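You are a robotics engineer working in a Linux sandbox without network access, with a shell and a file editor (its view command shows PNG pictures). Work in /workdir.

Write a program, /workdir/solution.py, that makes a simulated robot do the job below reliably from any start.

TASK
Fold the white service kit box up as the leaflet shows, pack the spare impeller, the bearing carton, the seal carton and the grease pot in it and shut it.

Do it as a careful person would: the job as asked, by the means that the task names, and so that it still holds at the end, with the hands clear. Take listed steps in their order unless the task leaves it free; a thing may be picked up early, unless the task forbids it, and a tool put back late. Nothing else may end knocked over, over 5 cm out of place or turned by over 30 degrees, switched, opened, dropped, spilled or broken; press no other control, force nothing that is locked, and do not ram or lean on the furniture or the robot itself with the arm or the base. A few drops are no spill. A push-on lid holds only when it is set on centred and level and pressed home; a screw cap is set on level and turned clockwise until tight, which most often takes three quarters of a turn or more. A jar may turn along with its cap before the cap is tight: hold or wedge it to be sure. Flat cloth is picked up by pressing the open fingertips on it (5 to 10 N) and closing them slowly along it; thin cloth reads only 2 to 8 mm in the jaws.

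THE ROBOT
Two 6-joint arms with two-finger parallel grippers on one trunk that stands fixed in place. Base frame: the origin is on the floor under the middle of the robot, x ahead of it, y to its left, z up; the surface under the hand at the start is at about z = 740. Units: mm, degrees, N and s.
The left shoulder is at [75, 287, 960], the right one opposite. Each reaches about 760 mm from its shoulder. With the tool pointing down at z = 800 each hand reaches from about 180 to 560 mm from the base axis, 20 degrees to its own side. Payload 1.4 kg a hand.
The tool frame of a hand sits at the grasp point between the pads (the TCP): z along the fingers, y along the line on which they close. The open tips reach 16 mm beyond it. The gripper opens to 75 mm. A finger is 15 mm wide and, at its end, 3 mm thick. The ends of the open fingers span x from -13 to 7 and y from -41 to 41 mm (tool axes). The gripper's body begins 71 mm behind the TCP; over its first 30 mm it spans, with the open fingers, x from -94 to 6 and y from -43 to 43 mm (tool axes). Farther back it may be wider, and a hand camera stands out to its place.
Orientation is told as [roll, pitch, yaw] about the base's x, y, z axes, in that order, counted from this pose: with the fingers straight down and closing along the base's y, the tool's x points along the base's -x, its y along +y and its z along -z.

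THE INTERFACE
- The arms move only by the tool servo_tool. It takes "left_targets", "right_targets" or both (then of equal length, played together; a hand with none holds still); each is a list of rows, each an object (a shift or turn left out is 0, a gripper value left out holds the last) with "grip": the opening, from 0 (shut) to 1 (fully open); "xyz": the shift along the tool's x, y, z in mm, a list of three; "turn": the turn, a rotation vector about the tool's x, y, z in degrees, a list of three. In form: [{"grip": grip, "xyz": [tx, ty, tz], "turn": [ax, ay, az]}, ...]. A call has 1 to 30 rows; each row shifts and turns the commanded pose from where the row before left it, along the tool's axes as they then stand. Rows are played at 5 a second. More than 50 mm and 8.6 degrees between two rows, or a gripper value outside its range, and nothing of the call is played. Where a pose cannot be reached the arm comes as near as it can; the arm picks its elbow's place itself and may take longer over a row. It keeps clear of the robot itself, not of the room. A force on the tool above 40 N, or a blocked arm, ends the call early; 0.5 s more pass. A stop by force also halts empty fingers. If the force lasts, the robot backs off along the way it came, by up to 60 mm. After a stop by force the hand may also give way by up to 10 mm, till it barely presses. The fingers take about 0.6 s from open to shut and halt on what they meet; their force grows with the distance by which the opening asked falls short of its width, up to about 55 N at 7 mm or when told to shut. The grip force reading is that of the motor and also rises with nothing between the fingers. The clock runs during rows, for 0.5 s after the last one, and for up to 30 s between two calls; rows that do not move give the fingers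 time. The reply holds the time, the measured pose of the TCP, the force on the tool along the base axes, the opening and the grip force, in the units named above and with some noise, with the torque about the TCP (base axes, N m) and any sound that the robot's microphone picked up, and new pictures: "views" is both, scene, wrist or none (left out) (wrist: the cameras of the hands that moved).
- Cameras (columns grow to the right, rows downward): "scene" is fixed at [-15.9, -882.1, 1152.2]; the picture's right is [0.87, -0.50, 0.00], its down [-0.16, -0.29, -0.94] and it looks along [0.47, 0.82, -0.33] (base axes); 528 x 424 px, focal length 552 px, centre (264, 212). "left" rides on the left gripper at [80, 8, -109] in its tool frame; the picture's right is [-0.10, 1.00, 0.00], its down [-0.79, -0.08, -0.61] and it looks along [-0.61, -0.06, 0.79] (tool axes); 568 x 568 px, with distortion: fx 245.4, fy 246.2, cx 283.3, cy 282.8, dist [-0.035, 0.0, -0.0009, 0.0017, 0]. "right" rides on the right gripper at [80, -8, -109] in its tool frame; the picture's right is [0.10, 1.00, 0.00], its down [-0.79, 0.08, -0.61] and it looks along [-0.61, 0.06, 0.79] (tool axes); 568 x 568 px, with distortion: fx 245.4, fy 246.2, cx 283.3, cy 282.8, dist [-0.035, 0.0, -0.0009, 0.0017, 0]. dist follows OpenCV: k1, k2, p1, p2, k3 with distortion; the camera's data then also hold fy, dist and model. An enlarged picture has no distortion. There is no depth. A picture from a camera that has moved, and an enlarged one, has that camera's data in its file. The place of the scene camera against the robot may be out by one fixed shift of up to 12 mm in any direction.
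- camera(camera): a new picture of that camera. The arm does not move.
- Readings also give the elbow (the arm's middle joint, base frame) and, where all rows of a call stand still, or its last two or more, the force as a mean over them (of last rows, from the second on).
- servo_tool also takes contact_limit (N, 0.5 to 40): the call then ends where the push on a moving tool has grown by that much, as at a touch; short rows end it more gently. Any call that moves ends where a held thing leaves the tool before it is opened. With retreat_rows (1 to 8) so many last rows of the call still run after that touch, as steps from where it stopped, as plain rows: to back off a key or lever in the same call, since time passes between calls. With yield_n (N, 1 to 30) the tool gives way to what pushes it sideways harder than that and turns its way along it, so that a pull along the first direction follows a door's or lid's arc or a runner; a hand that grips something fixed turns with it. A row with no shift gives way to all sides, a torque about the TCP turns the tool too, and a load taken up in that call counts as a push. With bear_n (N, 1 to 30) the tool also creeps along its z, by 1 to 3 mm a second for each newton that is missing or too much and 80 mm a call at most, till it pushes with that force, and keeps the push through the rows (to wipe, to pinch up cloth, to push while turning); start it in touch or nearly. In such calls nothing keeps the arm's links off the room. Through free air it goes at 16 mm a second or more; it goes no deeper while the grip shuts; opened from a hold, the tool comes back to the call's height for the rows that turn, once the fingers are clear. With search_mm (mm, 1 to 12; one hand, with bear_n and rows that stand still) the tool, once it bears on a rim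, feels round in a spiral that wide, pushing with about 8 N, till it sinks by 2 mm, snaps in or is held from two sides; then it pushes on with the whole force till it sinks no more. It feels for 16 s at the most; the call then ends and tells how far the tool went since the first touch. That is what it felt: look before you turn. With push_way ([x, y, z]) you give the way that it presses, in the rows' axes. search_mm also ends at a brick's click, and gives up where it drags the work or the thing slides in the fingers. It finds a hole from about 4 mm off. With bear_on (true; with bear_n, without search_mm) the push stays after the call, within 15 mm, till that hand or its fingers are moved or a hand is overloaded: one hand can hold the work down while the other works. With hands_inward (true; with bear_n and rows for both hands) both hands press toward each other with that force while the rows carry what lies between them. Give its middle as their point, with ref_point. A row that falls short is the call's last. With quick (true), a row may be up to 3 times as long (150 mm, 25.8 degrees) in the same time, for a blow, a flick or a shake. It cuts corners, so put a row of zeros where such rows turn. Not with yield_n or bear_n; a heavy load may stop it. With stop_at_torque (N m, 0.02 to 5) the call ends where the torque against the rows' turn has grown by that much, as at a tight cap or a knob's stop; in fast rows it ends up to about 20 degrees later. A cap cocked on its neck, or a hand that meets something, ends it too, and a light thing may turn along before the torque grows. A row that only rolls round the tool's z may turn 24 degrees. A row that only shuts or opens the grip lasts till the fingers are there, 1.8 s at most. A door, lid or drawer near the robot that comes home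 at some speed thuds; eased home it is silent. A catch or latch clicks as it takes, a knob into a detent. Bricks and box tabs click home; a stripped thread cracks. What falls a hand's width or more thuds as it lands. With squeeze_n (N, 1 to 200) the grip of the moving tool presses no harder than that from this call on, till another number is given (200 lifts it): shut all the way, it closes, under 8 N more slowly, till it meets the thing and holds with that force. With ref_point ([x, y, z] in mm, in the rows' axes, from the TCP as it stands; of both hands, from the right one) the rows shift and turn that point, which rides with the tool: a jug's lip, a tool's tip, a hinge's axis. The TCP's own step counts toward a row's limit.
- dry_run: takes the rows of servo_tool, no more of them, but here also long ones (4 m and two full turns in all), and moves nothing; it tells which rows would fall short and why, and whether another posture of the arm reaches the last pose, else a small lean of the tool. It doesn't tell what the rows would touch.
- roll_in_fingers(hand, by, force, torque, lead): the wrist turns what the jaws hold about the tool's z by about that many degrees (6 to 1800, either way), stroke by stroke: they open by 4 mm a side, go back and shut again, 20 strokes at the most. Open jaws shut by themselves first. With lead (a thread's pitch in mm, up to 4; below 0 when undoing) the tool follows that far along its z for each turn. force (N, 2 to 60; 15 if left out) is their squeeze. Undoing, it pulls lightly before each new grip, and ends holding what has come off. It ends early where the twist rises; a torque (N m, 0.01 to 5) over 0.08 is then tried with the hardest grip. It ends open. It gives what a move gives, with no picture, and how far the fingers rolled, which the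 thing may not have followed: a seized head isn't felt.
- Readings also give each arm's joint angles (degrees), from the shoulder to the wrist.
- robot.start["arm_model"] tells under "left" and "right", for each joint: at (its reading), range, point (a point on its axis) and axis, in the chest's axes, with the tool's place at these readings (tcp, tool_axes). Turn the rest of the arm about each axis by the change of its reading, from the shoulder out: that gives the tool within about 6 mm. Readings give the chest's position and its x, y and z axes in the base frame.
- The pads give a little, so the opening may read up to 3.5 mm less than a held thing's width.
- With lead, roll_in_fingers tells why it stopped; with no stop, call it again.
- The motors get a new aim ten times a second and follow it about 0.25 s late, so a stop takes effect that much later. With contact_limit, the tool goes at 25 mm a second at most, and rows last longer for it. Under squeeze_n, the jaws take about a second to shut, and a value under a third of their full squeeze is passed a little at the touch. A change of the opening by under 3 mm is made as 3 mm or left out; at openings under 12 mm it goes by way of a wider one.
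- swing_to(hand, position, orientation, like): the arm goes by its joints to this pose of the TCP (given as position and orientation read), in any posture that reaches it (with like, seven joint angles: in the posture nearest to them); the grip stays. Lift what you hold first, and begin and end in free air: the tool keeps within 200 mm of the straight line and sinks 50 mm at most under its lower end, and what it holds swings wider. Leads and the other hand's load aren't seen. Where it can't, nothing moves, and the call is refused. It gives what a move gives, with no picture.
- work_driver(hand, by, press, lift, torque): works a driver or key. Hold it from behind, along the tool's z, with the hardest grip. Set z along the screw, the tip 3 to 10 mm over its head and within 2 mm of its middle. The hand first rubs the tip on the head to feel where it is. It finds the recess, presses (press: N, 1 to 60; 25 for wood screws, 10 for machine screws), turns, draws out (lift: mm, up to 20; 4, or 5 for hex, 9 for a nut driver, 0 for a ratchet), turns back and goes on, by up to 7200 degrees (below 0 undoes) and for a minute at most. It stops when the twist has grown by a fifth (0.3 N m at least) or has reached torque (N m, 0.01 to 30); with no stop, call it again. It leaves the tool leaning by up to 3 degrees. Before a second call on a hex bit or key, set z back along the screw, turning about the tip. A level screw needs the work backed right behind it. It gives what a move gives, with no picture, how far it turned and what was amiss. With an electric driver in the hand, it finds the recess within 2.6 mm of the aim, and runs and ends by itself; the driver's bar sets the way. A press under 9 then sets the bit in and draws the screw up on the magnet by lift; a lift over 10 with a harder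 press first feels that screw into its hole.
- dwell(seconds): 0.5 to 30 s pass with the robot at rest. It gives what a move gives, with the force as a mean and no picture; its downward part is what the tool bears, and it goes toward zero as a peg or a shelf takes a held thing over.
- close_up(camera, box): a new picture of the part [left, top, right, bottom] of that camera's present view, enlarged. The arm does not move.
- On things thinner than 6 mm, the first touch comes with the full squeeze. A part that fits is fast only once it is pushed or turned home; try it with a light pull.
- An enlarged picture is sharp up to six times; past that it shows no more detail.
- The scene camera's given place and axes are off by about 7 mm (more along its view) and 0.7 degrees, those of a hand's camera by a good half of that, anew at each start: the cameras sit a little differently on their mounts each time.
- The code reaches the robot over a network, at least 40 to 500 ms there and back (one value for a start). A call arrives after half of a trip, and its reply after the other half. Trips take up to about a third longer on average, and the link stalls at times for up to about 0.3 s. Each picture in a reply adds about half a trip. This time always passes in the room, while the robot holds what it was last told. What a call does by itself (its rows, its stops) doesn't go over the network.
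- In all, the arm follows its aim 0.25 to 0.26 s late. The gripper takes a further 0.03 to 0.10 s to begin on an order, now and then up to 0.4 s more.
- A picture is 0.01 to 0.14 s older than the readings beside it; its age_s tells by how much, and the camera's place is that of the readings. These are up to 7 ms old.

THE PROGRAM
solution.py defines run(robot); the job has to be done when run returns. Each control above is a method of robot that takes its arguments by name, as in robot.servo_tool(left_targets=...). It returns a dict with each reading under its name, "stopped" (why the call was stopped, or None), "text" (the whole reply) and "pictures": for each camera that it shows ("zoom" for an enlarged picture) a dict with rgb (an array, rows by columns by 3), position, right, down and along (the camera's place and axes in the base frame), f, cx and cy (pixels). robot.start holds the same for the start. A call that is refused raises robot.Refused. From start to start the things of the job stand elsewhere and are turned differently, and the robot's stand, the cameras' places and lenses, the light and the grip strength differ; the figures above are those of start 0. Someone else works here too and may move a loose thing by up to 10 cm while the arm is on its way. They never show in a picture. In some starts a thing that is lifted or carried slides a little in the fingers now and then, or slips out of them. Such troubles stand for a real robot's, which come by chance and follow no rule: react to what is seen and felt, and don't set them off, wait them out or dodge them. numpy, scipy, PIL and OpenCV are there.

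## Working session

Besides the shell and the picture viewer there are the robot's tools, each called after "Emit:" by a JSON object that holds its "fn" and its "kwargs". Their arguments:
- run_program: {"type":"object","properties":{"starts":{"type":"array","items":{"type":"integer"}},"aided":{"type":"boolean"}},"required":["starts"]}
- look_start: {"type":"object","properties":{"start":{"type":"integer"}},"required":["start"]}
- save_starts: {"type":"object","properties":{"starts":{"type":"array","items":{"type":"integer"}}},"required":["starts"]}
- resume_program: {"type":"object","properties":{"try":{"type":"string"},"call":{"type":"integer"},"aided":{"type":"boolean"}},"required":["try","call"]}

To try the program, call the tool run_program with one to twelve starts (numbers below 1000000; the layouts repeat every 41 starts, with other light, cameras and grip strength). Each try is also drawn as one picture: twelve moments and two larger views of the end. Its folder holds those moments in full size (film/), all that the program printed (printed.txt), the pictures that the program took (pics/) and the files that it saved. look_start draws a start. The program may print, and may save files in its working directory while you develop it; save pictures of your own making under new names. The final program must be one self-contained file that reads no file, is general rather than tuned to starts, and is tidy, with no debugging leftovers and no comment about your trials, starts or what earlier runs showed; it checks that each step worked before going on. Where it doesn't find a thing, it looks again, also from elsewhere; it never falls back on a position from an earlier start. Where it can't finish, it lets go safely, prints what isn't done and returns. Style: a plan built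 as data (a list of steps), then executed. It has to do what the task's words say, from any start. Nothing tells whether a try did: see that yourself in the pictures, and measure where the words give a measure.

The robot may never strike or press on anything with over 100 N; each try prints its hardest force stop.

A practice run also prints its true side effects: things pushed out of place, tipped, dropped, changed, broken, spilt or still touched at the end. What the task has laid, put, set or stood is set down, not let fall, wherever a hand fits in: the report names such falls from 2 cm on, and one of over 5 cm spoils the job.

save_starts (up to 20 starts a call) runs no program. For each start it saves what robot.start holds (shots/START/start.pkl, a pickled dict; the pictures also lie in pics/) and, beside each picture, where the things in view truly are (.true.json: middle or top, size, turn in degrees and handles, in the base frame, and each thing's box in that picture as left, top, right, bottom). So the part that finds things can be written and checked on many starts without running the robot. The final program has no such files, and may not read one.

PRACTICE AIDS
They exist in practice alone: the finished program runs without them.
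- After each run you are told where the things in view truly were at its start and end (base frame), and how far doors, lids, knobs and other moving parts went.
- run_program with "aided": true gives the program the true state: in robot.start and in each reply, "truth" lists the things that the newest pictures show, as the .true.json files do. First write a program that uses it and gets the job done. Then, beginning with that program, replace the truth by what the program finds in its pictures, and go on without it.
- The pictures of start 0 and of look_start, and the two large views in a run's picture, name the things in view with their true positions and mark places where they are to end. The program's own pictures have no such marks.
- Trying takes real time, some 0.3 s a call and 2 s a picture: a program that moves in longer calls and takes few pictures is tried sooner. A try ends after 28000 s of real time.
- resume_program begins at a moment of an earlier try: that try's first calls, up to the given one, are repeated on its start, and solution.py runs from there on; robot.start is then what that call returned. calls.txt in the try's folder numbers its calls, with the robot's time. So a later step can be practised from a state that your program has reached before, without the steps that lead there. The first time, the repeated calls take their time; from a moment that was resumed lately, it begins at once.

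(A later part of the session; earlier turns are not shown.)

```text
The box is folded, packed and shut.

start 67: the program ran to its end; ended at 1583 s after 676 calls; force stops 0; side effects: none; picture: runs/094_start67/film.png
truly, at the start (base frame, mm): white service kit box middle [460.0, 41.0, 741.0], turned 174.0 degrees; spare impeller middle [427.0, 385.0, 749.0], turned -167.0 degrees; white service kit box inside top [460.0, 40.0, 743.0], turned 174.0 degrees; bearing carton middle [259.0, 420.0, 748.0], turned -179.0 degrees; seal carton middle [663.0, -337.0, 749.0], turned 12.0 degrees; grease pot middle [389.0, -386.0, 749.0], turned -75.0 degrees; white service kit box right front ear middle [350.0, 166.0, 741.0], turned to -0.0 degrees (shut 90.0, open 0.0); white service kit box right side middle [338.0, 54.0, 741.0], turned to 0.0 degrees (shut 90.0, open 0.0); white service kit box front wall middle [472.0, 153.0, 741.0], turned to -0.0 degrees (shut 90.0, open 0.0); white service kit box wall top middle [475.0, 182.0, 741.0], turned to -0.0 degrees (shut 90.0, open 0.0); white service kit box inner wall middle [478.0, 210.0, 741.0], turned to -0.0 degrees (shut 90.0, open 0.0); white service kit box lid flap middle [427.0, -279.0, 741.0], turned to 0.0 degrees (shut 90.0, open 0.0); white service kit box right back ear middle [327.0, -57.0, 741.0], turned to 0.0 degrees (shut 90.0, open 0.0); white service kit box back wall middle [448.0, -70.0, 741.0], turned to -0.0 degrees (shut 90.0, open 0.0); white service kit box left front ear middle [593.0, 141.0, 741.0], turned to -0.0 degrees (shut 90.0, open 0.0); white service kit box left side middle [581.0, 29.0, 741.0], turned to 0.0 degrees (shut 90.0, open 0.0)
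truly, at the end (base frame, mm): white service kit box middle [391.0, 37.0, 741.0], turned -167.0 degrees; white service kit box wall top middle [373.0, 118.0, 793.0], turned to 87.1 degrees (shut 90.0, open 0.0); white service kit box front wall middle [372.0, 121.0, 767.0], turned to 89.4 degrees (shut 90.0, open 0.0); white service kit box inner wall middle [374.0, 114.0, 768.0], turned to 92.1 degrees (shut 90.0, open 0.0); white service kit box lid flap middle [375.0, 110.0, 765.0], turned to 85.1 degrees (shut 90.0, open 0.0); white service kit box right back ear middle [343.0, -60.0, 767.0], turned to 89.6 degrees (shut 90.0, open 0.0); white service kit box lid middle [393.0, 30.0, 789.0], turned to 94.7 degrees (shut 90.0, open 0.0); white service kit box back wall middle [410.0, -49.0, 767.0], turned to 87.7 degrees (shut 90.0, open 0.0); white service kit box right side middle [297.0, 15.0, 767.0], turned to 89.7 degrees (shut 90.0, open 0.0); white service kit box right lid wing middle [302.0, 12.0, 769.0], turned to 88.9 degrees (shut 90.0, open 0.0); white service kit box left side middle [485.0, 58.0, 767.0], turned to 89.7 degrees (shut 90.0, open 0.0)
truly, parts that move: white service kit box right front ear turns from 90 (shut) to 0 (open) degrees: -0 at the start, -14.9 to 155.4 on the way, 89.7 at the end; white service kit box right side turns from 90 (shut) to 0 (open) degrees: 0 at the start, 0 to 141.8 on the way, 89.7 at the end; white service kit box front wall turns from 90 (shut) to 0 (open) degrees: -0 at the start, -0.1 to 91.9 on the way, 89.4 at the end; white service kit box wall top turns from 90 (shut) to 0 (open) degrees: -0 at the start, -0.3 to 97.7 on the way, 87.1 at the end; white service kit box inner wall turns from 90 (shut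) to 0 (open) degrees: -0 at the start, -0 to 112.4 on the way, 92.1 at the end; white service kit box lid flap turns from 90 (shut) to 0 (open) degrees: 0 at the start, -14 to 100.1 on the way, 85.1 at the end; white service kit box right back ear turns from 90 (shut) to 0 (open) degrees: 0 at the start, -14.8 to 154.7 on the way, 89.6 at the end; white service kit box back wall turns from 90 (shut) to 0 (open) degrees: -0 at the start, -0.5 to 90.5 on the way, 87.7 at the end
pack the grease pot: a finger landed on the grease pot
The box is folded, packed and shut.

start 71: the program ran to its end; ended at 1233 s after 585 calls; force stops 0; side effects: none; picture: runs/094_start71/film.png
truly, at the start (base frame, mm): white service kit box middle [425.0, -117.0, 741.0], turned 5.0 degrees; spare impeller middle [514.0, 319.0, 749.0], turned 44.0 degrees; white service kit box inside top [425.0, -115.0, 743.0], turned 5.0 degrees; bearing carton middle [613.0, 284.0, 748.0], turned 80.0 degrees; seal carton middle [614.0, -419.0, 749.0], turned -77.0 degrees; grease pot middle [506.0, -391.0, 749.0], turned -65.0 degrees; white service kit box left lid wing middle [295.0, 96.0, 741.0], turned to 0.0 degrees (shut 90.0, open 0.0); white service kit box left front ear middle [312.0, -239.0, 741.0], turned to -0.0 degrees (shut 90.0, open 0.0); white service kit box left side middle [303.0, -127.0, 741.0], turned to 0.0 degrees (shut 90.0, open 0.0); white service kit box lid middle [407.0, 102.0, 741.0], turned to 0.0 degrees (shut 90.0, open 0.0); white service kit box front wall middle [434.0, -229.0, 741.0], turned to -0.0 degrees (shut 90.0, open 0.0); white service kit box wall top middle [436.0, -258.0, 741.0], turned to -0.0 degrees (shut 90.0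, open 0.0); white service kit box left back ear middle [294.0, -15.0, 741.0], turned to 0.0 degrees (shut 90.0, open 0.0); white service kit box lid flap middle [399.0, 204.0, 741.0], turned to 0.0 degrees (shut 90.0, open 0.0); white service kit box inner wall middle [438.0, -286.0, 741.0], turned to -0.0 degrees (shut 90.0, open 0.0); white service kit box back wall middle [416.0, -5.0, 741.0], turned to -0.0 degrees (shut 90.0, open 0.0)
truly, at the end (base frame, mm): white service kit box middle [402.0, -12.0, 742.0], turned -4.0 degrees; spare impeller middle [399.0, 467.0, 749.0], turned 136.0 degrees; white service kit box inside top [402.0, -10.0, 743.0], turned -4.0 degrees; bearing carton middle [493.0, 491.0, 748.0], turned 90.0 degrees; seal carton middle [614.0, -419.0, 749.0], turned -77.0 degrees; grease pot middle [506.0, -391.0, 749.0], turned -65.0 degrees; white service kit box left lid wing middle [306.0, 218.0, 742.0], turned to 0.2 degrees (shut 90.0, open 0.0); white service kit box lid flap middle [424.0, 309.0, 742.0], turned to 0.3 degrees (shut 90.0, open 0.0); white service kit box inner wall middle [395.0, -124.0, 804.0], turned to 59.9 degrees (shut 90.0, open 0.0); white service kit box wall top middle [394.0, -137.0, 780.0], turned to 19.1 degrees (shut 90.0, open 0.0); white service kit box lid middle [417.0, 207.0, 741.0], turned to 0.0 degrees (shut 90.0, open 0.0); white service kit box left front ear middle [325.0, -91.0, 771.0], turned to 87.3 degrees (shut 90.0, open 0.0); white service kit box front wall middle [395.0, -117.0, 759.0], turned to 44.1 degrees (shut 90.0, open 0.0); white service kit box left back ear middle [336.0, 76.0, 771.0], turned to 89.7 degrees (shut 90.0, open 0.0); white service kit box back wall middle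 [410.0, 100.0, 742.0], turned to -0.0 degrees (shut 90.0, open 0.0); white service kit box right front ear middle [467.0, -102.0, 771.0], turned to 86.1 degrees (shut 90.0, open 0.0)
truly, parts that move: white service kit box left lid wing turns from 90 (shut) to 0 (open) degrees: 0 at the start, 0 to 0.2 on the way, 0.2 at the end; white service kit box left front ear turns from 90 (shut) to 0 (open) degrees: -0 at the start, -5.6 to 154.1 on the way, 87.3 at the end; white service kit box left side turns from 90 (shut) to 0 (open) degrees: 0 at the start, 0 to 137.3 on the way, 81.3 at the end; white service kit box lid turns from 90 (shut) to 0 (open) degrees: 0 at the start, -0.3 to 0.1 on the way, 0 at the end; white service kit box front wall turns from 90 (shut) to 0 (open) degrees: -0 at the start, -0.1 to 93 on the way, 44.1 at the end; white service kit box wall top turns from 90 (shut) to 0 (open) degrees: -0 at the start, -0.3 to 60.6 on the way, 19.1 at the end; white service kit box left back ear turns from 90 (shut) to 0 (open) degrees: 0 at the start, -5.6 to 155.3 on the way, 89.7 at the end; white service kit box lid flap turns from 90 (shut) to 0 (open) degrees: 0 at the start, 0 to 0.3 on the way, 0.3 at the end
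Not done: roll the front wall into its slots, lift the back wall, fold the back wall up, fold the right wing in, fold the left wing in, fold the flap in, set the tray square, pack the impeller, pack the bearing carton, pack the seal carton, pack the grease pot, shut the lid

start 76: the program ran to its end; ended at 1405 s after 675 calls; force stops 0; side effects: none; picture: runs/094_start76/film.png
truly, at the start (base frame, mm): white service kit box middle [405.0, 153.0, 741.0], turned 142.0 degrees; spare impeller middle [560.0, 427.0, 749.0], turned -67.0 degrees; white service kit box inside top [404.0, 152.0, 743.0], turned 142.0 degrees; bearing carton middle [447.0, 399.0, 748.0], turned 102.0 degrees; seal carton middle [352.0, -220.0, 749.0], turned -28.0 degrees; grease pot middle [513.0, -141.0, 749.0], turned -132.0 degrees; white service kit box lid middle [271.0, -21.0, 741.0], turned to -0.0 degrees (shut 90.0, open 0.0); white service kit box lid flap middle [208.0, -102.0, 741.0], turned to 0.0 degrees (shut 90.0, open 0.0); white service kit box back wall middle [336.0, 64.0, 741.0], turned to -0.0 degrees (shut 90.0, open 0.0); white service kit box right lid wing middle [180.0, 45.0, 741.0], turned to 0.0 degrees (shut 90.0, open 0.0); white service kit box left lid wing middle [357.0, -92.0, 741.0], turned to 0.0 degrees (shut 90.0, open 0.0); white service kit box right back ear middle [240.0, 139.0, 741.0], turned to 0.0 degrees (shut 90.0, open 0.0); white service kit box left back ear middle [433.0, -10.0, 741.0], turned to 0.0 degrees (shut 90.0, open 0.0); white service kit box right side middle [308.0, 227.0, 741.0], turned to 0.0 degrees (shut 90.0, open 0.0); white service kit box left side middle [501.0, 78.0, 741.0],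 turned to 0.0 degrees (shut 90.0, open 0.0); white service kit box right front ear middle [377.0, 316.0, 741.0], turned to -0.0 degrees (shut 90.0, open 0.0)
truly, at the end (base frame, mm): white service kit box middle [375.0, 40.0, 741.0], turned -168.0 degrees; spare impeller middle [405.0, 78.0, 752.0], turned -177.0 degrees; white service kit box inside top [376.0, 38.0, 743.0], turned -168.0 degrees; bearing carton middle [320.0, 62.0, 751.0], turned -78.0 degrees; white service kit box wall top middle [359.0, 122.0, 793.0], turned to 79.7 degrees (shut 90.0, open 0.0); white service kit box front wall middle [358.0, 125.0, 767.0], turned to 89.5 degrees (shut 90.0, open 0.0); white service kit box inner wall middle [359.0, 118.0, 769.0], turned to 99.4 degrees (shut 90.0, open 0.0); white service kit box lid flap middle [360.0, 114.0, 766.0], turned to 85.7 degrees (shut 90.0, open 0.0); white service kit box right back ear middle [325.0, -55.0, 767.0], turned to 89.6 degrees (shut 90.0, open 0.0); white service kit box lid middle [377.0, 33.0, 790.0], turned to 94.1 degrees (shut 90.0, open 0.0); white service kit box back wall middle [393.0, -46.0, 767.0], turned to 87.6 degrees (shut 90.0, open 0.0); white service kit box right side middle [281.0, 21.0, 767.0], turned to 89.6 degrees (shut 90.0, open 0.0); white service kit box right lid wing middle [286.0, 17.0, 770.0], turned to 88.5 degrees (shut 90.0, open 0.0); white service kit box left side middle [470.0, 59.0, 767.0], turned to 90.1 degrees (shut 90.0, open 0.0); white service kit box left lid wing middle [467.0, 54.0, 770.0], turned to 88.5 degrees (shut 90.0, open 0.0); white service kit box left back ear middle [459.0, -28.0, 767.0], turned to 89.5 degrees (shut 90.0, open 0.0)
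truly, parts that move: white service kit box lid turns from 90 (shut) to 0 (open) degrees: -0 at the start, -0.8 to 94.1 on the way, 94.1 at the end; white service kit box lid flap turns from 90 (shut) to 0 (open) degrees: 0 at the start, -21.3 to 100.7 on the way, 85.7 at the end; white service kit box back wall turns from 90 (shut) to 0 (open) degrees: -0 at the start, -0.6 to 90.5 on the way, 87.6 at the end; white service kit box right lid wing turns from 90 (shut) to 0 (open) degrees: 0 at the start, 0 to 151.7 on the way, 88.5 at the end; white service kit box left lid wing turns from 90 (shut) to 0 (open) degrees: 0 at the start, -0.1 to 152.7 on the way, 88.5 at the end; white service kit box right back ear turns from 90 (shut) to 0 (open) degrees: 0 at the start, -14.8 to 154.3 on the way, 89.6 at the end; white service kit box left back ear turns from 90 (shut) to 0 (open) degrees: 0 at the start, -72 to 154.1 on the way, 89.5 at the end; white service kit box right side turns from 90 (shut) to 0 (open) degrees: 0 at the start, 0 to 141.7 on the way, 89.6 at the end
The box is folded, packed and shut.

start 81: the program ran to its end; ended at 1607 s after 695 calls; force stops 0; side effects: none; picture: runs/094_start81/film.png
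truly, at the start (base frame, mm): white service kit box middle [410.0, -64.0, 741.0], turned 168.0 degrees; spare impeller middle [517.0, 247.0, 749.0], turned -115.0 degrees; white service kit box inside top [410.0, -66.0, 743.0], turned 168.0 degrees; bearing carton middle [467.0, 384.0, 748.0], turned -166.0 degrees; seal carton middle [350.0, -466.0, 749.0], turned 15.0 degrees; grease pot middle [638.0, -470.0, 749.0], turned 127.0 degrees; white service kit box right front ear middle [315.0, 71.0, 741.0], turned to -0.0 degrees (shut 90.0, open 0.0); white service kit box lid middle [364.0, -279.0, 741.0], turned to 0.0 degrees (shut 90.0, open 0.0); white service kit box back wall middle [386.0, -174.0, 741.0], turned to -0.0 degrees (shut 90.0, open 0.0); white service kit box right lid wing middle [254.0, -258.0, 741.0], turned to 0.0 degrees (shut 90.0, open 0.0); white service kit box right back ear middle [267.0, -148.0, 741.0], turned to 0.0 degrees (shut 90.0, open 0.0); white service kit box right side middle [291.0, -39.0, 741.0], turned to 0.0 degrees (shut 90.0, open 0.0); white service kit box front wall middle [434.0, 45.0, 741.0], turned to -0.0 degrees (shut 90.0, open 0.0); white service kit box wall top middle [440.0, 74.0, 741.0], turned to -0.0 degrees (shut 90.0, open 0.0); white service kit box inner wall middle [446.0, 101.0, 741.0], turned to -0.0 degrees (shut 90.0, open 0.0); white service kit box lid flap middle [342.0, -379.0, 741.0], turned to 0.0 degrees (shut 90.0, open 0.0)
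truly, at the end (base frame, mm): white service kit box middle [372.0, 42.0, 741.0], turned -167.0 degrees; spare impeller middle [405.0, 77.0, 752.0], turned 45.0 degrees; white service kit box inside top [373.0, 40.0, 743.0], turned -167.0 degrees; bearing carton middle [314.0, 66.0, 751.0], turned 103.0 degrees; seal carton middle [333.0, -1.0, 752.0], turned -167.0 degrees; white service kit box wall top middle [354.0, 123.0, 793.0], turned to 87.3 degrees (shut 90.0, open 0.0); white service kit box front wall middle [353.0, 127.0, 767.0], turned to 89.4 degrees (shut 90.0, open 0.0); white service kit box inner wall middle [355.0, 120.0, 768.0], turned to 92.0 degrees (shut 90.0, open 0.0); white service kit box lid flap middle [356.0, 115.0, 765.0], turned to 85.0 degrees (shut 90.0, open 0.0); white service kit box right back ear middle [325.0, -54.0, 767.0], turned to 89.6 degrees (shut 90.0, open 0.0); white service kit box lid middle [374.0, 35.0, 789.0], turned to 94.7 degrees (shut 90.0, open 0.0); white service kit box back wall middle [392.0, -43.0, 767.0], turned to 87.6 degrees (shut 90.0, open 0.0); white service kit box right side middle [278.0, 20.0, 767.0], turned to 89.7 degrees (shut 90.0, open 0.0); white service kit box right lid wing middle [283.0, 17.0, 769.0], turned to 88.9 degrees (shut 90.0, open 0.0); white service kit box left side middle [467.0, 64.0, 767.0], turned to 89.7 degrees (shut 90.0, open 0.0); white service kit box left lid wing middle [463.0, 58.0, 769.0], turned to 89.2 degrees (shut 90.0, open 0.0)
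truly, parts that move: white service kit box right front ear turns from 90 (shut) to 0 (open) degrees: -0 at the start, -21.1 to 154.5 on the way, 89.6 at the end; white service kit box lid turns from 90 (shut) to 0 (open) degrees: 0 at the start, -0.8 to 94.7 on the way, 94.7 at the end; white service kit box back wall turns from 90 (shut) to 0 (open) degrees: -0 at the start, -0.6 to 90.5 on the way, 87.6 at the end; white service kit box right lid wing turns from 90 (shut) to 0 (open) degrees: 0 at the start, 0 to 152.6 on the way, 88.9 at the end; white service kit box right back ear turns from 90 (shut) to 0 (open) degrees: 0 at the start, -21.1 to 155 on the way, 89.6 at the end; white service kit box right side turns from 90 (shut) to 0 (open) degrees: 0 at the start, 0 to 143.8 on the way, 89.7 at the end; white service kit box front wall turns from 90 (shut) to 0 (open) degrees: -0 at the start, -0.1 to 91.1 on the way, 89.4 at the end; white service kit box wall top turns from 90 (shut) to 0 (open) degrees: -0 at the start, -0.4 to 97.4 on the way, 87.3 at the end
pack the bearing carton: the bearing carton is not in the fingers
pack the grease pot: the grease pot is not in the fingers
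The box is folded, packed and shut.

start 82: the program ran to its end; ended at 1626 s after 679 calls; force stops 0; side effects: none; picture: runs/094_start82/film.png
truly, at the start (base frame, mm): white service kit box middle [428.0, 18.0, 741.0], turned -175.0 degrees; spare impeller middle [639.0, 179.0, 749.0], turned 109.0 degrees; white service kit box inside top [428.0, 16.0, 743.0], turned -175.0 degrees; bearing carton middle [424.0, 270.0, 748.0], turned -92.0 degrees; seal carton middle [508.0, -498.0, 749.0], turned -111.0 degrees; grease pot middle [302.0, -366.0, 749.0], turned -155.0 degrees; white service kit box right front ear middle [297.0, 120.0, 741.0], turned to -0.0 degrees (shut 90.0, open 0.0); white service kit box front wall middle [419.0, 130.0, 741.0], turned to -0.0 degrees (shut 90.0, open 0.0); white service kit box right side middle [306.0, 8.0, 741.0], turned to 0.0 degrees (shut 90.0, open 0.0); white service kit box wall top middle [416.0, 158.0, 741.0], turned to -0.0 degrees (shut 90.0, open 0.0); white service kit box inner wall middle [414.0, 187.0, 741.0], turned to -0.0 degrees (shut 90.0, open 0.0); white service kit box right lid wing middle [334.0, -213.0, 741.0], turned to 0.0 degrees (shut 90.0, open 0.0); white service kit box right back ear middle [315.0, -104.0, 741.0], turned to 0.0 degrees (shut 90.0, open 0.0); white service kit box lid middle [446.0, -201.0, 741.0], turned to 0.0 degrees (shut 90.0, open 0.0); white service kit box back wall middle [437.0, -94.0, 741.0], turned to -0.0 degrees (shut 90.0, open 0.0); white service kit box lid flap middle [454.0, -303.0, 741.0], turned to 0.0 degrees (shut 90.0, open 0.0)
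truly, at the end (base frame, mm): white service kit box middle [382.0, 38.0, 741.0], turned -176.0 degrees; spare impeller middle [331.0, 66.0, 752.0], turned 85.0 degrees; white service kit box inside top [383.0, 36.0, 743.0], turned -176.0 degrees; bearing carton middle [417.0, 78.0, 751.0], turned -86.0 degrees; white service kit box wall top middle [376.0, 121.0, 793.0], turned to 85.8 degrees (shut 90.0, open 0.0); white service kit box front wall middle [376.0, 125.0, 767.0], turned to 89.5 degrees (shut 90.0, open 0.0); white service kit box inner wall middle [377.0, 118.0, 768.0], turned to 93.3 degrees (shut 90.0, open 0.0); white service kit box lid flap middle [377.0, 113.0, 766.0], turned to 85.4 degrees (shut 90.0, open 0.0); white service kit box right back ear middle [321.0, -50.0, 767.0], turned to 89.6 degrees (shut 90.0, open 0.0); white service kit box right side middle [286.0, 31.0, 767.0], turned to 89.6 degrees (shut 90.0, open 0.0); white service kit box lid middle [383.0, 31.0, 790.0], turned to 94.3 degrees (shut 90.0, open 0.0); white service kit box right lid wing middle [291.0, 27.0, 770.0], turned to 89.1 degrees (shut 90.0, open 0.0); white service kit box back wall middle [389.0, -49.0, 767.0], turned to 87.6 degrees (shut 90.0, open 0.0); white service kit box left back ear middle [456.0, -40.0, 767.0], turned to 89.5 degrees (shut 90.0, open 0.0); white service kit box left lid wing middle [475.0, 40.0, 770.0], turned to 89.1 degrees (shut 90.0, open 0.0); white service kit box left side middle [479.0, 45.0, 767.0], turned to 89.9 degrees (shut 90.0, open 0.0)
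truly, parts that move: white service kit box right front ear turns from 90 (shut) to 0 (open) degrees: -0 at the start, -11.6 to 154.8 on the way, 89.6 at the end; white service kit box front wall turns from 90 (shut) to 0 (open) degrees: -0 at the start, -0.1 to 92 on the way, 89.5 at the end; white service kit box right side turns from 90 (shut) to 0 (open) degrees: 0 at the start, 0 to 140.2 on the way, 89.6 at the end; white service kit box wall top turns from 90 (shut) to 0 (open) degrees: -0 at the start, -0 to 97.3 on the way, 85.8 at the end; white service kit box inner wall turns from 90 (shut) to 0 (open) degrees: -0 at the start, -0 to 112.5 on the way, 93.3 at the end; white service kit box right lid wing turns from 90 (shut) to 0 (open) degrees: 0 at the start, 0 to 152.8 on the way, 89.1 at the end; white service kit box right back ear turns from 90 (shut) to 0 (open) degrees: 0 at the start, -11.6 to 155.6 on the way, 89.6 at the end; white service kit box lid turns from 90 (shut) to 0 (open) degrees: 0 at the start, -0.9 to 94.3 on the way, 94.3 at the end
The box is folded, packed and shut.

start 84: the program ran to its end; ended at 1559 s after 704 calls; force stops 0; side effects: none; picture: runs/094_start84/film.png
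truly, at the start (base frame, mm): white service kit box middle [347.0, -36.0, 741.0], turned -4.0 degrees; spare impeller middle [278.0, 384.0, 749.0], turned 178.0 degrees; white service kit box inside top [348.0, -34.0, 743.0], turned -4.0 degrees; bearing carton middle [529.0, 403.0, 748.0], turned 71.0 degrees; seal carton middle [370.0, -483.0, 749.0], turned 127.0 degrees; grease pot middle [576.0, -304.0, 749.0], turned -108.0 degrees; white service kit box wall top middle [338.0, -177.0, 741.0], turned to -0.0 degrees (shut 90.0, open 0.0); white service kit box front wall middle [340.0, -148.0, 741.0], turned to -0.0 degrees (shut 90.0, open 0.0); white service kit box inner wall middle [336.0, -205.0, 741.0], turned to -0.0 degrees (shut 90.0, open 0.0); white service kit box left back ear middle [234.0, 84.0, 741.0], turned to 0.0 degrees (shut 90.0, open 0.0); white service kit box left front ear middle [218.0, -140.0, 741.0], turned to -0.0 degrees (shut 90.0, open 0.0); white service kit box left lid wing middle [251.0, 194.0, 741.0], turned to 0.0 degrees (shut 90.0, open 0.0); white service kit box back wall middle [355.0, 76.0, 741.0], turned to -0.0 degrees (shut 90.0, open 0.0); white service kit box lid middle [363.0, 183.0, 741.0], turned to 0.0 degrees (shut 90.0, open 0.0); white service kit box left side middle [226.0, -28.0, 741.0], turned to 0.0 degrees (shut 90.0, open 0.0); white service kit box right front ear middle [461.0, -157.0, 741.0], turned to -0.0 degrees (shut 90.0, open 0.0)
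truly, at the end (base frame, mm): white service kit box middle [390.0, -35.0, 741.0], turned -5.0 degrees; white service kit box wall top middle [383.0, -118.0, 793.0], turned to 82.2 degrees (shut 90.0, open 0.0); white service kit box front wall middle [383.0, -122.0, 767.0], turned to 89.5 degrees (shut 90.0, open 0.0); white service kit box inner wall middle [384.0, -115.0, 768.0], turned to 96.9 degrees (shut 90.0, open 0.0); white service kit box left back ear middle [329.0, 54.0, 767.0], turned to 89.5 degrees (shut 90.0, open 0.0); white service kit box back wall middle [397.0, 52.0, 767.0], turned to 87.6 degrees (shut 90.0, open 0.0); white service kit box left side middle [294.0, -27.0, 767.0], turned to 89.6 degrees (shut 90.0, open 0.0); white service kit box lid middle [391.0, -28.0, 790.0], turned to 94.2 degrees (shut 90.0, open 0.0); white service kit box left lid wing middle [298.0, -23.0, 770.0], turned to 88.6 degrees (shut 90.0, open 0.0); white service kit box right lid wing middle [483.0, -39.0, 770.0], turned to 89.2 degrees (shut 90.0, open 0.0); white service kit box right side middle [487.0, -43.0, 767.0], turned to 89.6 degrees (shut 90.0, open 0.0)
truly, parts that move: white service kit box wall top turns from 90 (shut) to 0 (open) degrees: -0 at the start, -0 to 97.2 on the way, 82.2 at the end; white service kit box front wall turns from 90 (shut) to 0 (open) degrees: -0 at the start, -0.1 to 91.2 on the way, 89.5 at the end; white service kit box inner wall turns from 90 (shut) to 0 (open) degrees: -0 at the start, -0 to 108.1 on the way, 96.9 at the end; white service kit box left back ear turns from 90 (shut) to 0 (open) degrees: 0 at the start, -11.9 to 155.1 on the way, 89.5 at the end; white service kit box left front ear turns from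 90 (shut) to 0 (open) degrees: -0 at the start, -11.9 to 154.8 on the way, 89.6 at the end; white service kit box left lid wing turns from 90 (shut) to 0 (open) degrees: 0 at the start, 0 to 152.7 on the way, 88.6 at the end; white service kit box back wall turns from 90 (shut) to 0 (open) degrees: -0 at the start, -0.3 to 90.5 on the way, 87.6 at the end; white service kit box lid turns from 90 (shut) to 0 (open) degrees: 0 at the start, -0.9 to 94.2 on the way, 94.2 at the end
lift the left side: the impeller is not in the fingers
lift the back wall: a move fell short
The box is folded, packed and shut.

start 85: the program ran to its end; ended at 1654 s after 750 calls; force stops 1, the hardest at 40 N; side effects: none; picture: runs/094_start85/film.png
truly, at the start (base frame, mm): white service kit box middle [457.0, 82.0, 741.0], turned 128.0 degrees; spare impeller middle [501.0, 423.0, 749.0], turned -58.0 degrees; white service kit box inside top [456.0, 81.0, 743.0], turned 128.0 degrees; bearing carton middle [406.0, 441.0, 748.0], turned 98.0 degrees; seal carton middle [560.0, -317.0, 749.0], turned -85.0 degrees; grease pot middle [629.0, -109.0, 749.0], turned -165.0 degrees; white service kit box right side middle [382.0, 178.0, 741.0], turned to 0.0 degrees (shut 90.0, open 0.0); white service kit box right back ear middle [294.0, 109.0, 741.0], turned to 0.0 degrees (shut 90.0, open 0.0); white service kit box right front ear middle [470.0, 247.0, 741.0], turned to -0.0 degrees (shut 90.0, open 0.0); white service kit box back wall middle [369.0, 13.0, 741.0], turned to -0.0 degrees (shut 90.0, open 0.0); white service kit box right lid wing middle [213.0, 32.0, 741.0], turned to 0.0 degrees (shut 90.0, open 0.0); white service kit box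 front wall middle [546.0, 151.0, 741.0], turned to -0.0 degrees (shut 90.0, open 0.0); white service kit box wall top middle [568.0, 169.0, 741.0], turned to -0.0 degrees (shut 90.0, open 0.0); white service kit box inner wall middle [591.0, 186.0, 741.0], turned to -0.0 degrees (shut 90.0, open 0.0); white service kit box lid middle [285.0, -53.0, 741.0], turned to -0.0 degrees (shut 90.0, open 0.0); white service kit box left side middle [533.0, -14.0, 741.0], turned to 0.0 degrees (shut 90.0, open 0.0)
truly, at the end (base frame, mm): white service kit box middle [386.0, 41.0, 741.0], turned -174.0 degrees; spare impeller middle [418.0, 73.0, 752.0], turned -113.0 degrees; white service kit box inside top [386.0, 39.0, 743.0], turned -174.0 degrees; bearing carton middle [331.0, 70.0, 751.0], turned 5.0 degrees; white service kit box wall top middle [378.0, 124.0, 793.0], turned to 79.1 degrees (shut 90.0, open 0.0); white service kit box front wall middle [378.0, 127.0, 767.0], turned to 89.6 degrees (shut 90.0, open 0.0); white service kit box inner wall middle [378.0, 120.0, 769.0], turned to 99.9 degrees (shut 90.0, open 0.0); white service kit box lid flap middle [379.0, 116.0, 765.0], turned to 85.1 degrees (shut 90.0, open 0.0); white service kit box right back ear middle [327.0, -49.0, 767.0], turned to 89.7 degrees (shut 90.0, open 0.0); white service kit box right side middle [290.0, 31.0, 767.0], turned to 89.7 degrees (shut 90.0, open 0.0); white service kit box lid middle [387.0, 34.0, 789.0], turned to 94.6 degrees (shut 90.0, open 0.0); white service kit box right lid wing middle [295.0, 27.0, 769.0], turned to 88.0 degrees (shut 90.0, open 0.0); white service kit box back wall middle [395.0, -46.0, 767.0], turned to 87.7 degrees (shut 90.0, open 0.0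); white service kit box left side middle [482.0, 51.0, 767.0], turned to 89.8 degrees (shut 90.0, open 0.0); white service kit box left lid wing middle [478.0, 46.0, 769.0], turned to 89.5 degrees (shut 90.0, open 0.0); white service kit box left back ear middle [462.0, -35.0, 767.0], turned to 89.5 degrees (shut 90.0, open 0.0)
truly, parts that move: white service kit box right side turns from 90 (shut) to 0 (open) degrees: 0 at the start, 0 to 139.7 on the way, 89.7 at the end; white service kit box right back ear turns from 90 (shut) to 0 (open) degrees: 0 at the start, -10.6 to 155.1 on the way, 89.7 at the end; white service kit box right front ear turns from 90 (shut) to 0 (open) degrees: -0 at the start, -10.6 to 154.8 on the way, 89.6 at the end; white service kit box back wall turns from 90 (shut) to 0 (open) degrees: -0 at the start, -0.6 to 90.5 on the way, 87.7 at the end; white service kit box right lid wing turns from 90 (shut) to 0 (open) degrees: 0 at the start, 0 to 148.6 on the way, 88 at the end; white service kit box front wall turns from 90 (shut) to 0 (open) degrees: -0 at the start, -0.1 to 92.4 on the way, 89.6 at the end; white service kit box wall top turns from 90 (shut) to 0 (open) degrees: -0 at the start, -1.5 to 97.2 on the way, 79.1 at the end; white service kit box inner wall turns from 90 (shut) to 0 (open) degrees: -0 at the start, -1.1 to 114.1 on the way, 99.9 at the end
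lift the right side: stopped in row 8 (right hand): the force on the tool passed its limit at 40 N (the readings are from after the stop); the commanded pose is now the measured one
The box is folded, packed and shut.

start 86: the program ran to its end; ended at 1615 s after 666 calls; force stops 0; side effects: none; picture: runs/094_start86/film.png
truly, at the start (base frame, mm): white service kit box middle [507.0, 15.0, 741.0], turned -21.0 degrees; spare impeller middle [630.0, 474.0, 749.0], turned -54.0 degrees; white service kit box inside top [508.0, 17.0, 743.0], turned -21.0 degrees; bearing carton middle [444.0, 457.0, 748.0], turned -119.0 degrees; seal carton middle [395.0, -246.0, 749.0], turned 52.0 degrees; grease pot middle [479.0, -410.0, 749.0], turned 37.0 degrees; white service kit box left back ear middle [433.0, 163.0, 741.0], turned to 0.0 degrees (shut 90.0, open 0.0); white service kit box left front ear middle [353.0, -46.0, 741.0], turned to -0.0 degrees (shut 90.0, open 0.0); white service kit box left side middle [393.0, 59.0, 741.0], turned to 0.0 degrees (shut 90.0, open 0.0); white service kit box inner wall middle [447.0, -143.0, 741.0], turned to -0.0 degrees (shut 90.0, open 0.0); white service kit box wall top middle [457.0, -117.0, 741.0], turned to -0.0 degrees (shut 90.0, open 0.0); white service kit box front wall middle [467.0, -90.0, 741.0], turned to -0.0 degrees (shut 90.0, open 0.0); white service kit box left lid wing middle [482.0, 263.0, 741.0], turned to 0.0 degrees (shut 90.0, open 0.0); white service kit box back wall middle [547.0, 120.0, 741.0], turned to -0.0 degrees (shut 90.0, open 0.0); white service kit box right front ear middle [581.0, -133.0, 741.0], turned to -0.0 degrees (shut 90.0, open 0.0);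 white service kit box lid middle [586.0, 220.0, 741.0], turned to 0.0 degrees (shut 90.0, open 0.0)
truly, at the end (base frame, mm): white service kit box middle [405.0, -41.0, 741.0], turned -10.0 degrees; white service kit box wall top middle [390.0, -124.0, 793.0], turned to 79.1 degrees (shut 90.0, open 0.0); white service kit box front wall middle [390.0, -127.0, 767.0], turned to 89.6 degrees (shut 90.0, open 0.0); white service kit box inner wall middle [391.0, -120.0, 769.0], turned to 100.0 degrees (shut 90.0, open 0.0); white service kit box left back ear middle [352.0, 52.0, 767.0], turned to 89.7 degrees (shut 90.0, open 0.0); white service kit box lid middle [406.0, -34.0, 790.0], turned to 94.1 degrees (shut 90.0, open 0.0); white service kit box left side middle [309.0, -25.0, 767.0], turned to 89.6 degrees (shut 90.0, open 0.0); white service kit box left lid wing middle [314.0, -21.0, 770.0], turned to 89.4 degrees (shut 90.0, open 0.0); white service kit box back wall middle [420.0, 45.0, 767.0], turned to 87.6 degrees (shut 90.0, open 0.0); white service kit box right lid wing middle [496.0, -53.0, 770.0], turned to 88.9 degrees (shut 90.0, open 0.0); white service kit box right side middle [500.0, -58.0, 767.0], turned to 89.8 degrees (shut 90.0, open 0.0)
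truly, parts that move: white service kit box left back ear turns from 90 (shut) to 0 (open) degrees: 0 at the start, -4.7 to 155.8 on the way, 89.7 at the end; white service kit box left front ear turns from 90 (shut) to 0 (open) degrees: -0 at the start, -4.7 to 154.4 on the way, 89.6 at the end; white service kit box left side turns from 90 (shut) to 0 (open) degrees: 0 at the start, -0.1 to 136.9 on the way, 89.6 at the end; white service kit box inner wall turns from 90 (shut) to 0 (open) degrees: -0 at the start, -0 to 111.5 on the way, 100 at the end; white service kit box wall top turns from 90 (shut) to 0 (open) degrees: -0 at the start, -0 to 97.8 on the way, 79.1 at the end; white service kit box front wall turns from 90 (shut) to 0 (open) degrees: -0 at the start, -0.1 to 93.2 on the way, 89.6 at the end; white service kit box left lid wing turns from 90 (shut) to 0 (open) degrees: 0 at the start, 0 to 153.2 on the way, 89.4 at the end; white service kit box back wall turns from 90 (shut) to 0 (open) degrees: -0 at the start, -0.6 to 90.5 on the way, 87.6 at the end
fold the right side up: the left arm can't reach [528. -10. 774.]
The box is folded, packed and shut.

start 87: the program ran to its end; ended at 1561 s after 700 calls; force stops 0; side effects: none; picture: runs/094_start87/film.png
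truly, at the start (base frame, mm): white service kit box middle [434.0, -55.0, 741.0], turned -179.0 degrees; spare impeller middle [476.0, 215.0, 749.0], turned -116.0 degrees; white service kit box inside top [434.0, -57.0, 743.0], turned -179.0 degrees; bearing carton middle [301.0, 314.0, 748.0], turned -122.0 degrees; seal carton middle [235.0, -425.0, 749.0], turned -24.0 degrees; grease pot middle [529.0, -462.0, 749.0], turned -80.0 degrees; white service kit box right front ear middle [311.0, 56.0, 741.0], turned to -0.0 degrees (shut 90.0, open 0.0); white service kit box right lid wing middle [325.0, -279.0, 741.0], turned to 0.0 degrees (shut 90.0, open 0.0); white service kit box right back ear middle [314.0, -169.0, 741.0], turned to 0.0 degrees (shut 90.0, open 0.0); white service kit box right side middle [312.0, -57.0, 741.0], turned to 0.0 degrees (shut 90.0, open 0.0); white service kit box front wall middle [433.0, 57.0, 741.0], turned to -0.0 degrees (shut 90.0, open 0.0); white service kit box wall top middle [433.0, 86.0, 741.0], turned to -0.0 degrees (shut 90.0, open 0.0); white service kit box lid middle [437.0, -275.0, 741.0], turned to 0.0 degrees (shut 90.0, open 0.0); white service kit box inner wall middle [432.0, 114.0, 741.0], turned to -0.0 degrees (shut 90.0, open 0.0); white service kit box back wall middle [436.0, -168.0, 741.0], turned to -0.0 degrees (shut 90.0, open 0.0); white service kit box lid flap middle [438.0, -377.0, 741.0], turned to 0.0 degrees (shut 90.0, open 0.0)
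truly, at the end (base frame, mm): white service kit box middle [384.0, 27.0, 741.0], turned -171.0 degrees; white service kit box wall top middle [371.0, 110.0, 793.0], turned to 84.6 degrees (shut 90.0, open 0.0); white service kit box front wall middle [370.0, 113.0, 767.0], turned to 89.5 degrees (shut 90.0, open 0.0); white service kit box inner wall middle [371.0, 106.0, 768.0], turned to 94.8 degrees (shut 90.0, open 0.0); white service kit box right back ear middle [330.0, -66.0, 767.0], turned to 89.7 degrees (shut 90.0, open 0.0); white service kit box lid middle [385.0, 20.0, 789.0], turned to 94.7 degrees (shut 90.0, open 0.0); white service kit box back wall middle [398.0, -59.0, 767.0], turned to 87.7 degrees (shut 90.0, open 0.0); white service kit box right side middle [289.0, 12.0, 767.0], turned to 89.7 degrees (shut 90.0, open 0.0); white service kit box right lid wing middle [294.0, 8.0, 769.0], turned to 88.8 degrees (shut 90.0, open 0.0); white service kit box left side middle [480.0, 43.0, 767.0], turned to 89.9 degrees (shut 90.0, open 0.0)
truly, parts that move: white service kit box right front ear turns from 90 (shut) to 0 (open) degrees: -0 at the start, -16 to 155.2 on the way, 89.9 at the end; white service kit box right lid wing turns from 90 (shut) to 0 (open) degrees: 0 at the start, 0 to 152.5 on the way, 88.8 at the end; white service kit box right back ear turns from 90 (shut) to 0 (open) degrees: 0 at the start, -16 to 154.9 on the way, 89.7 at the end; white service kit box right side turns from 90 (shut) to 0 (open) degrees: 0 at the start, 0 to 141.9 on the way, 89.7 at the end; white service kit box front wall turns from 90 (shut) to 0 (open) degrees: -0 at the start, -0.1 to 91.7 on the way, 89.5 at the end; white service kit box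 wall top turns from 90 (shut) to 0 (open) degrees: -0 at the start, -0.2 to 97.2 on the way, 84.6 at the end; white service kit box lid turns from 90 (shut) to 0 (open) degrees: 0 at the start, -0.9 to 94.7 on the way, 94.7 at the end; white service kit box inner wall turns from 90 (shut) to 0 (open) degrees: -0 at the start, -0 to 111.8 on the way, 94.8 at the end
The box is folded, packed and shut.
```

```bash
cd /workdir; cp solution.py dev/sol_094.py; cp -r src dev/src_094; cat runs/094_start71/printed.txt; ls runs/094_start71; ls runs/094_start71/pics | tail -30 | tr '\n' ' '; wc -l runs/094_start71/calls.txt; tail -5 runs/094_start71/calls.txt | cut -c1-200
```

```text
Not done: roll the front wall into its slots, lift the back wall, fold the back wall up, fold the right wing in, fold the left wing in, fold the flap in, set the tray square, pack the impeller, pack the bearing carton, pack the seal carton, pack the grease pot, shut the lid
calls.txt
film
film.png
pics
printed.txt
solution.py
588_zoom.json 588_zoom.png 589_zoom.json 589_zoom.png 590_zoom.json 590_zoom.png 591_zoom.json 591_zoom.png 594_left.json 594_left.png 595_right.json 595_right.png 596_scene.json 596_scene.png 597_zoom.json 597_zoom.png 598_zoom.json 598_zoom.png 599_zoom.json 599_zoom.png 600_zoom.json 600_zoom.png 602_right.json 602_right.png 607_right.json 607_right.png 639_zoom.json 639_zoom.png 640_zoom.json 640_zoom.png 585 runs/094_start71/calls.txt
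581 1226.4 s servo_tool
582 1227.2 s swing_to
583 1232.0 s servo_tool
584 1232.3 s close_up
585 1232.6 s close_up
```

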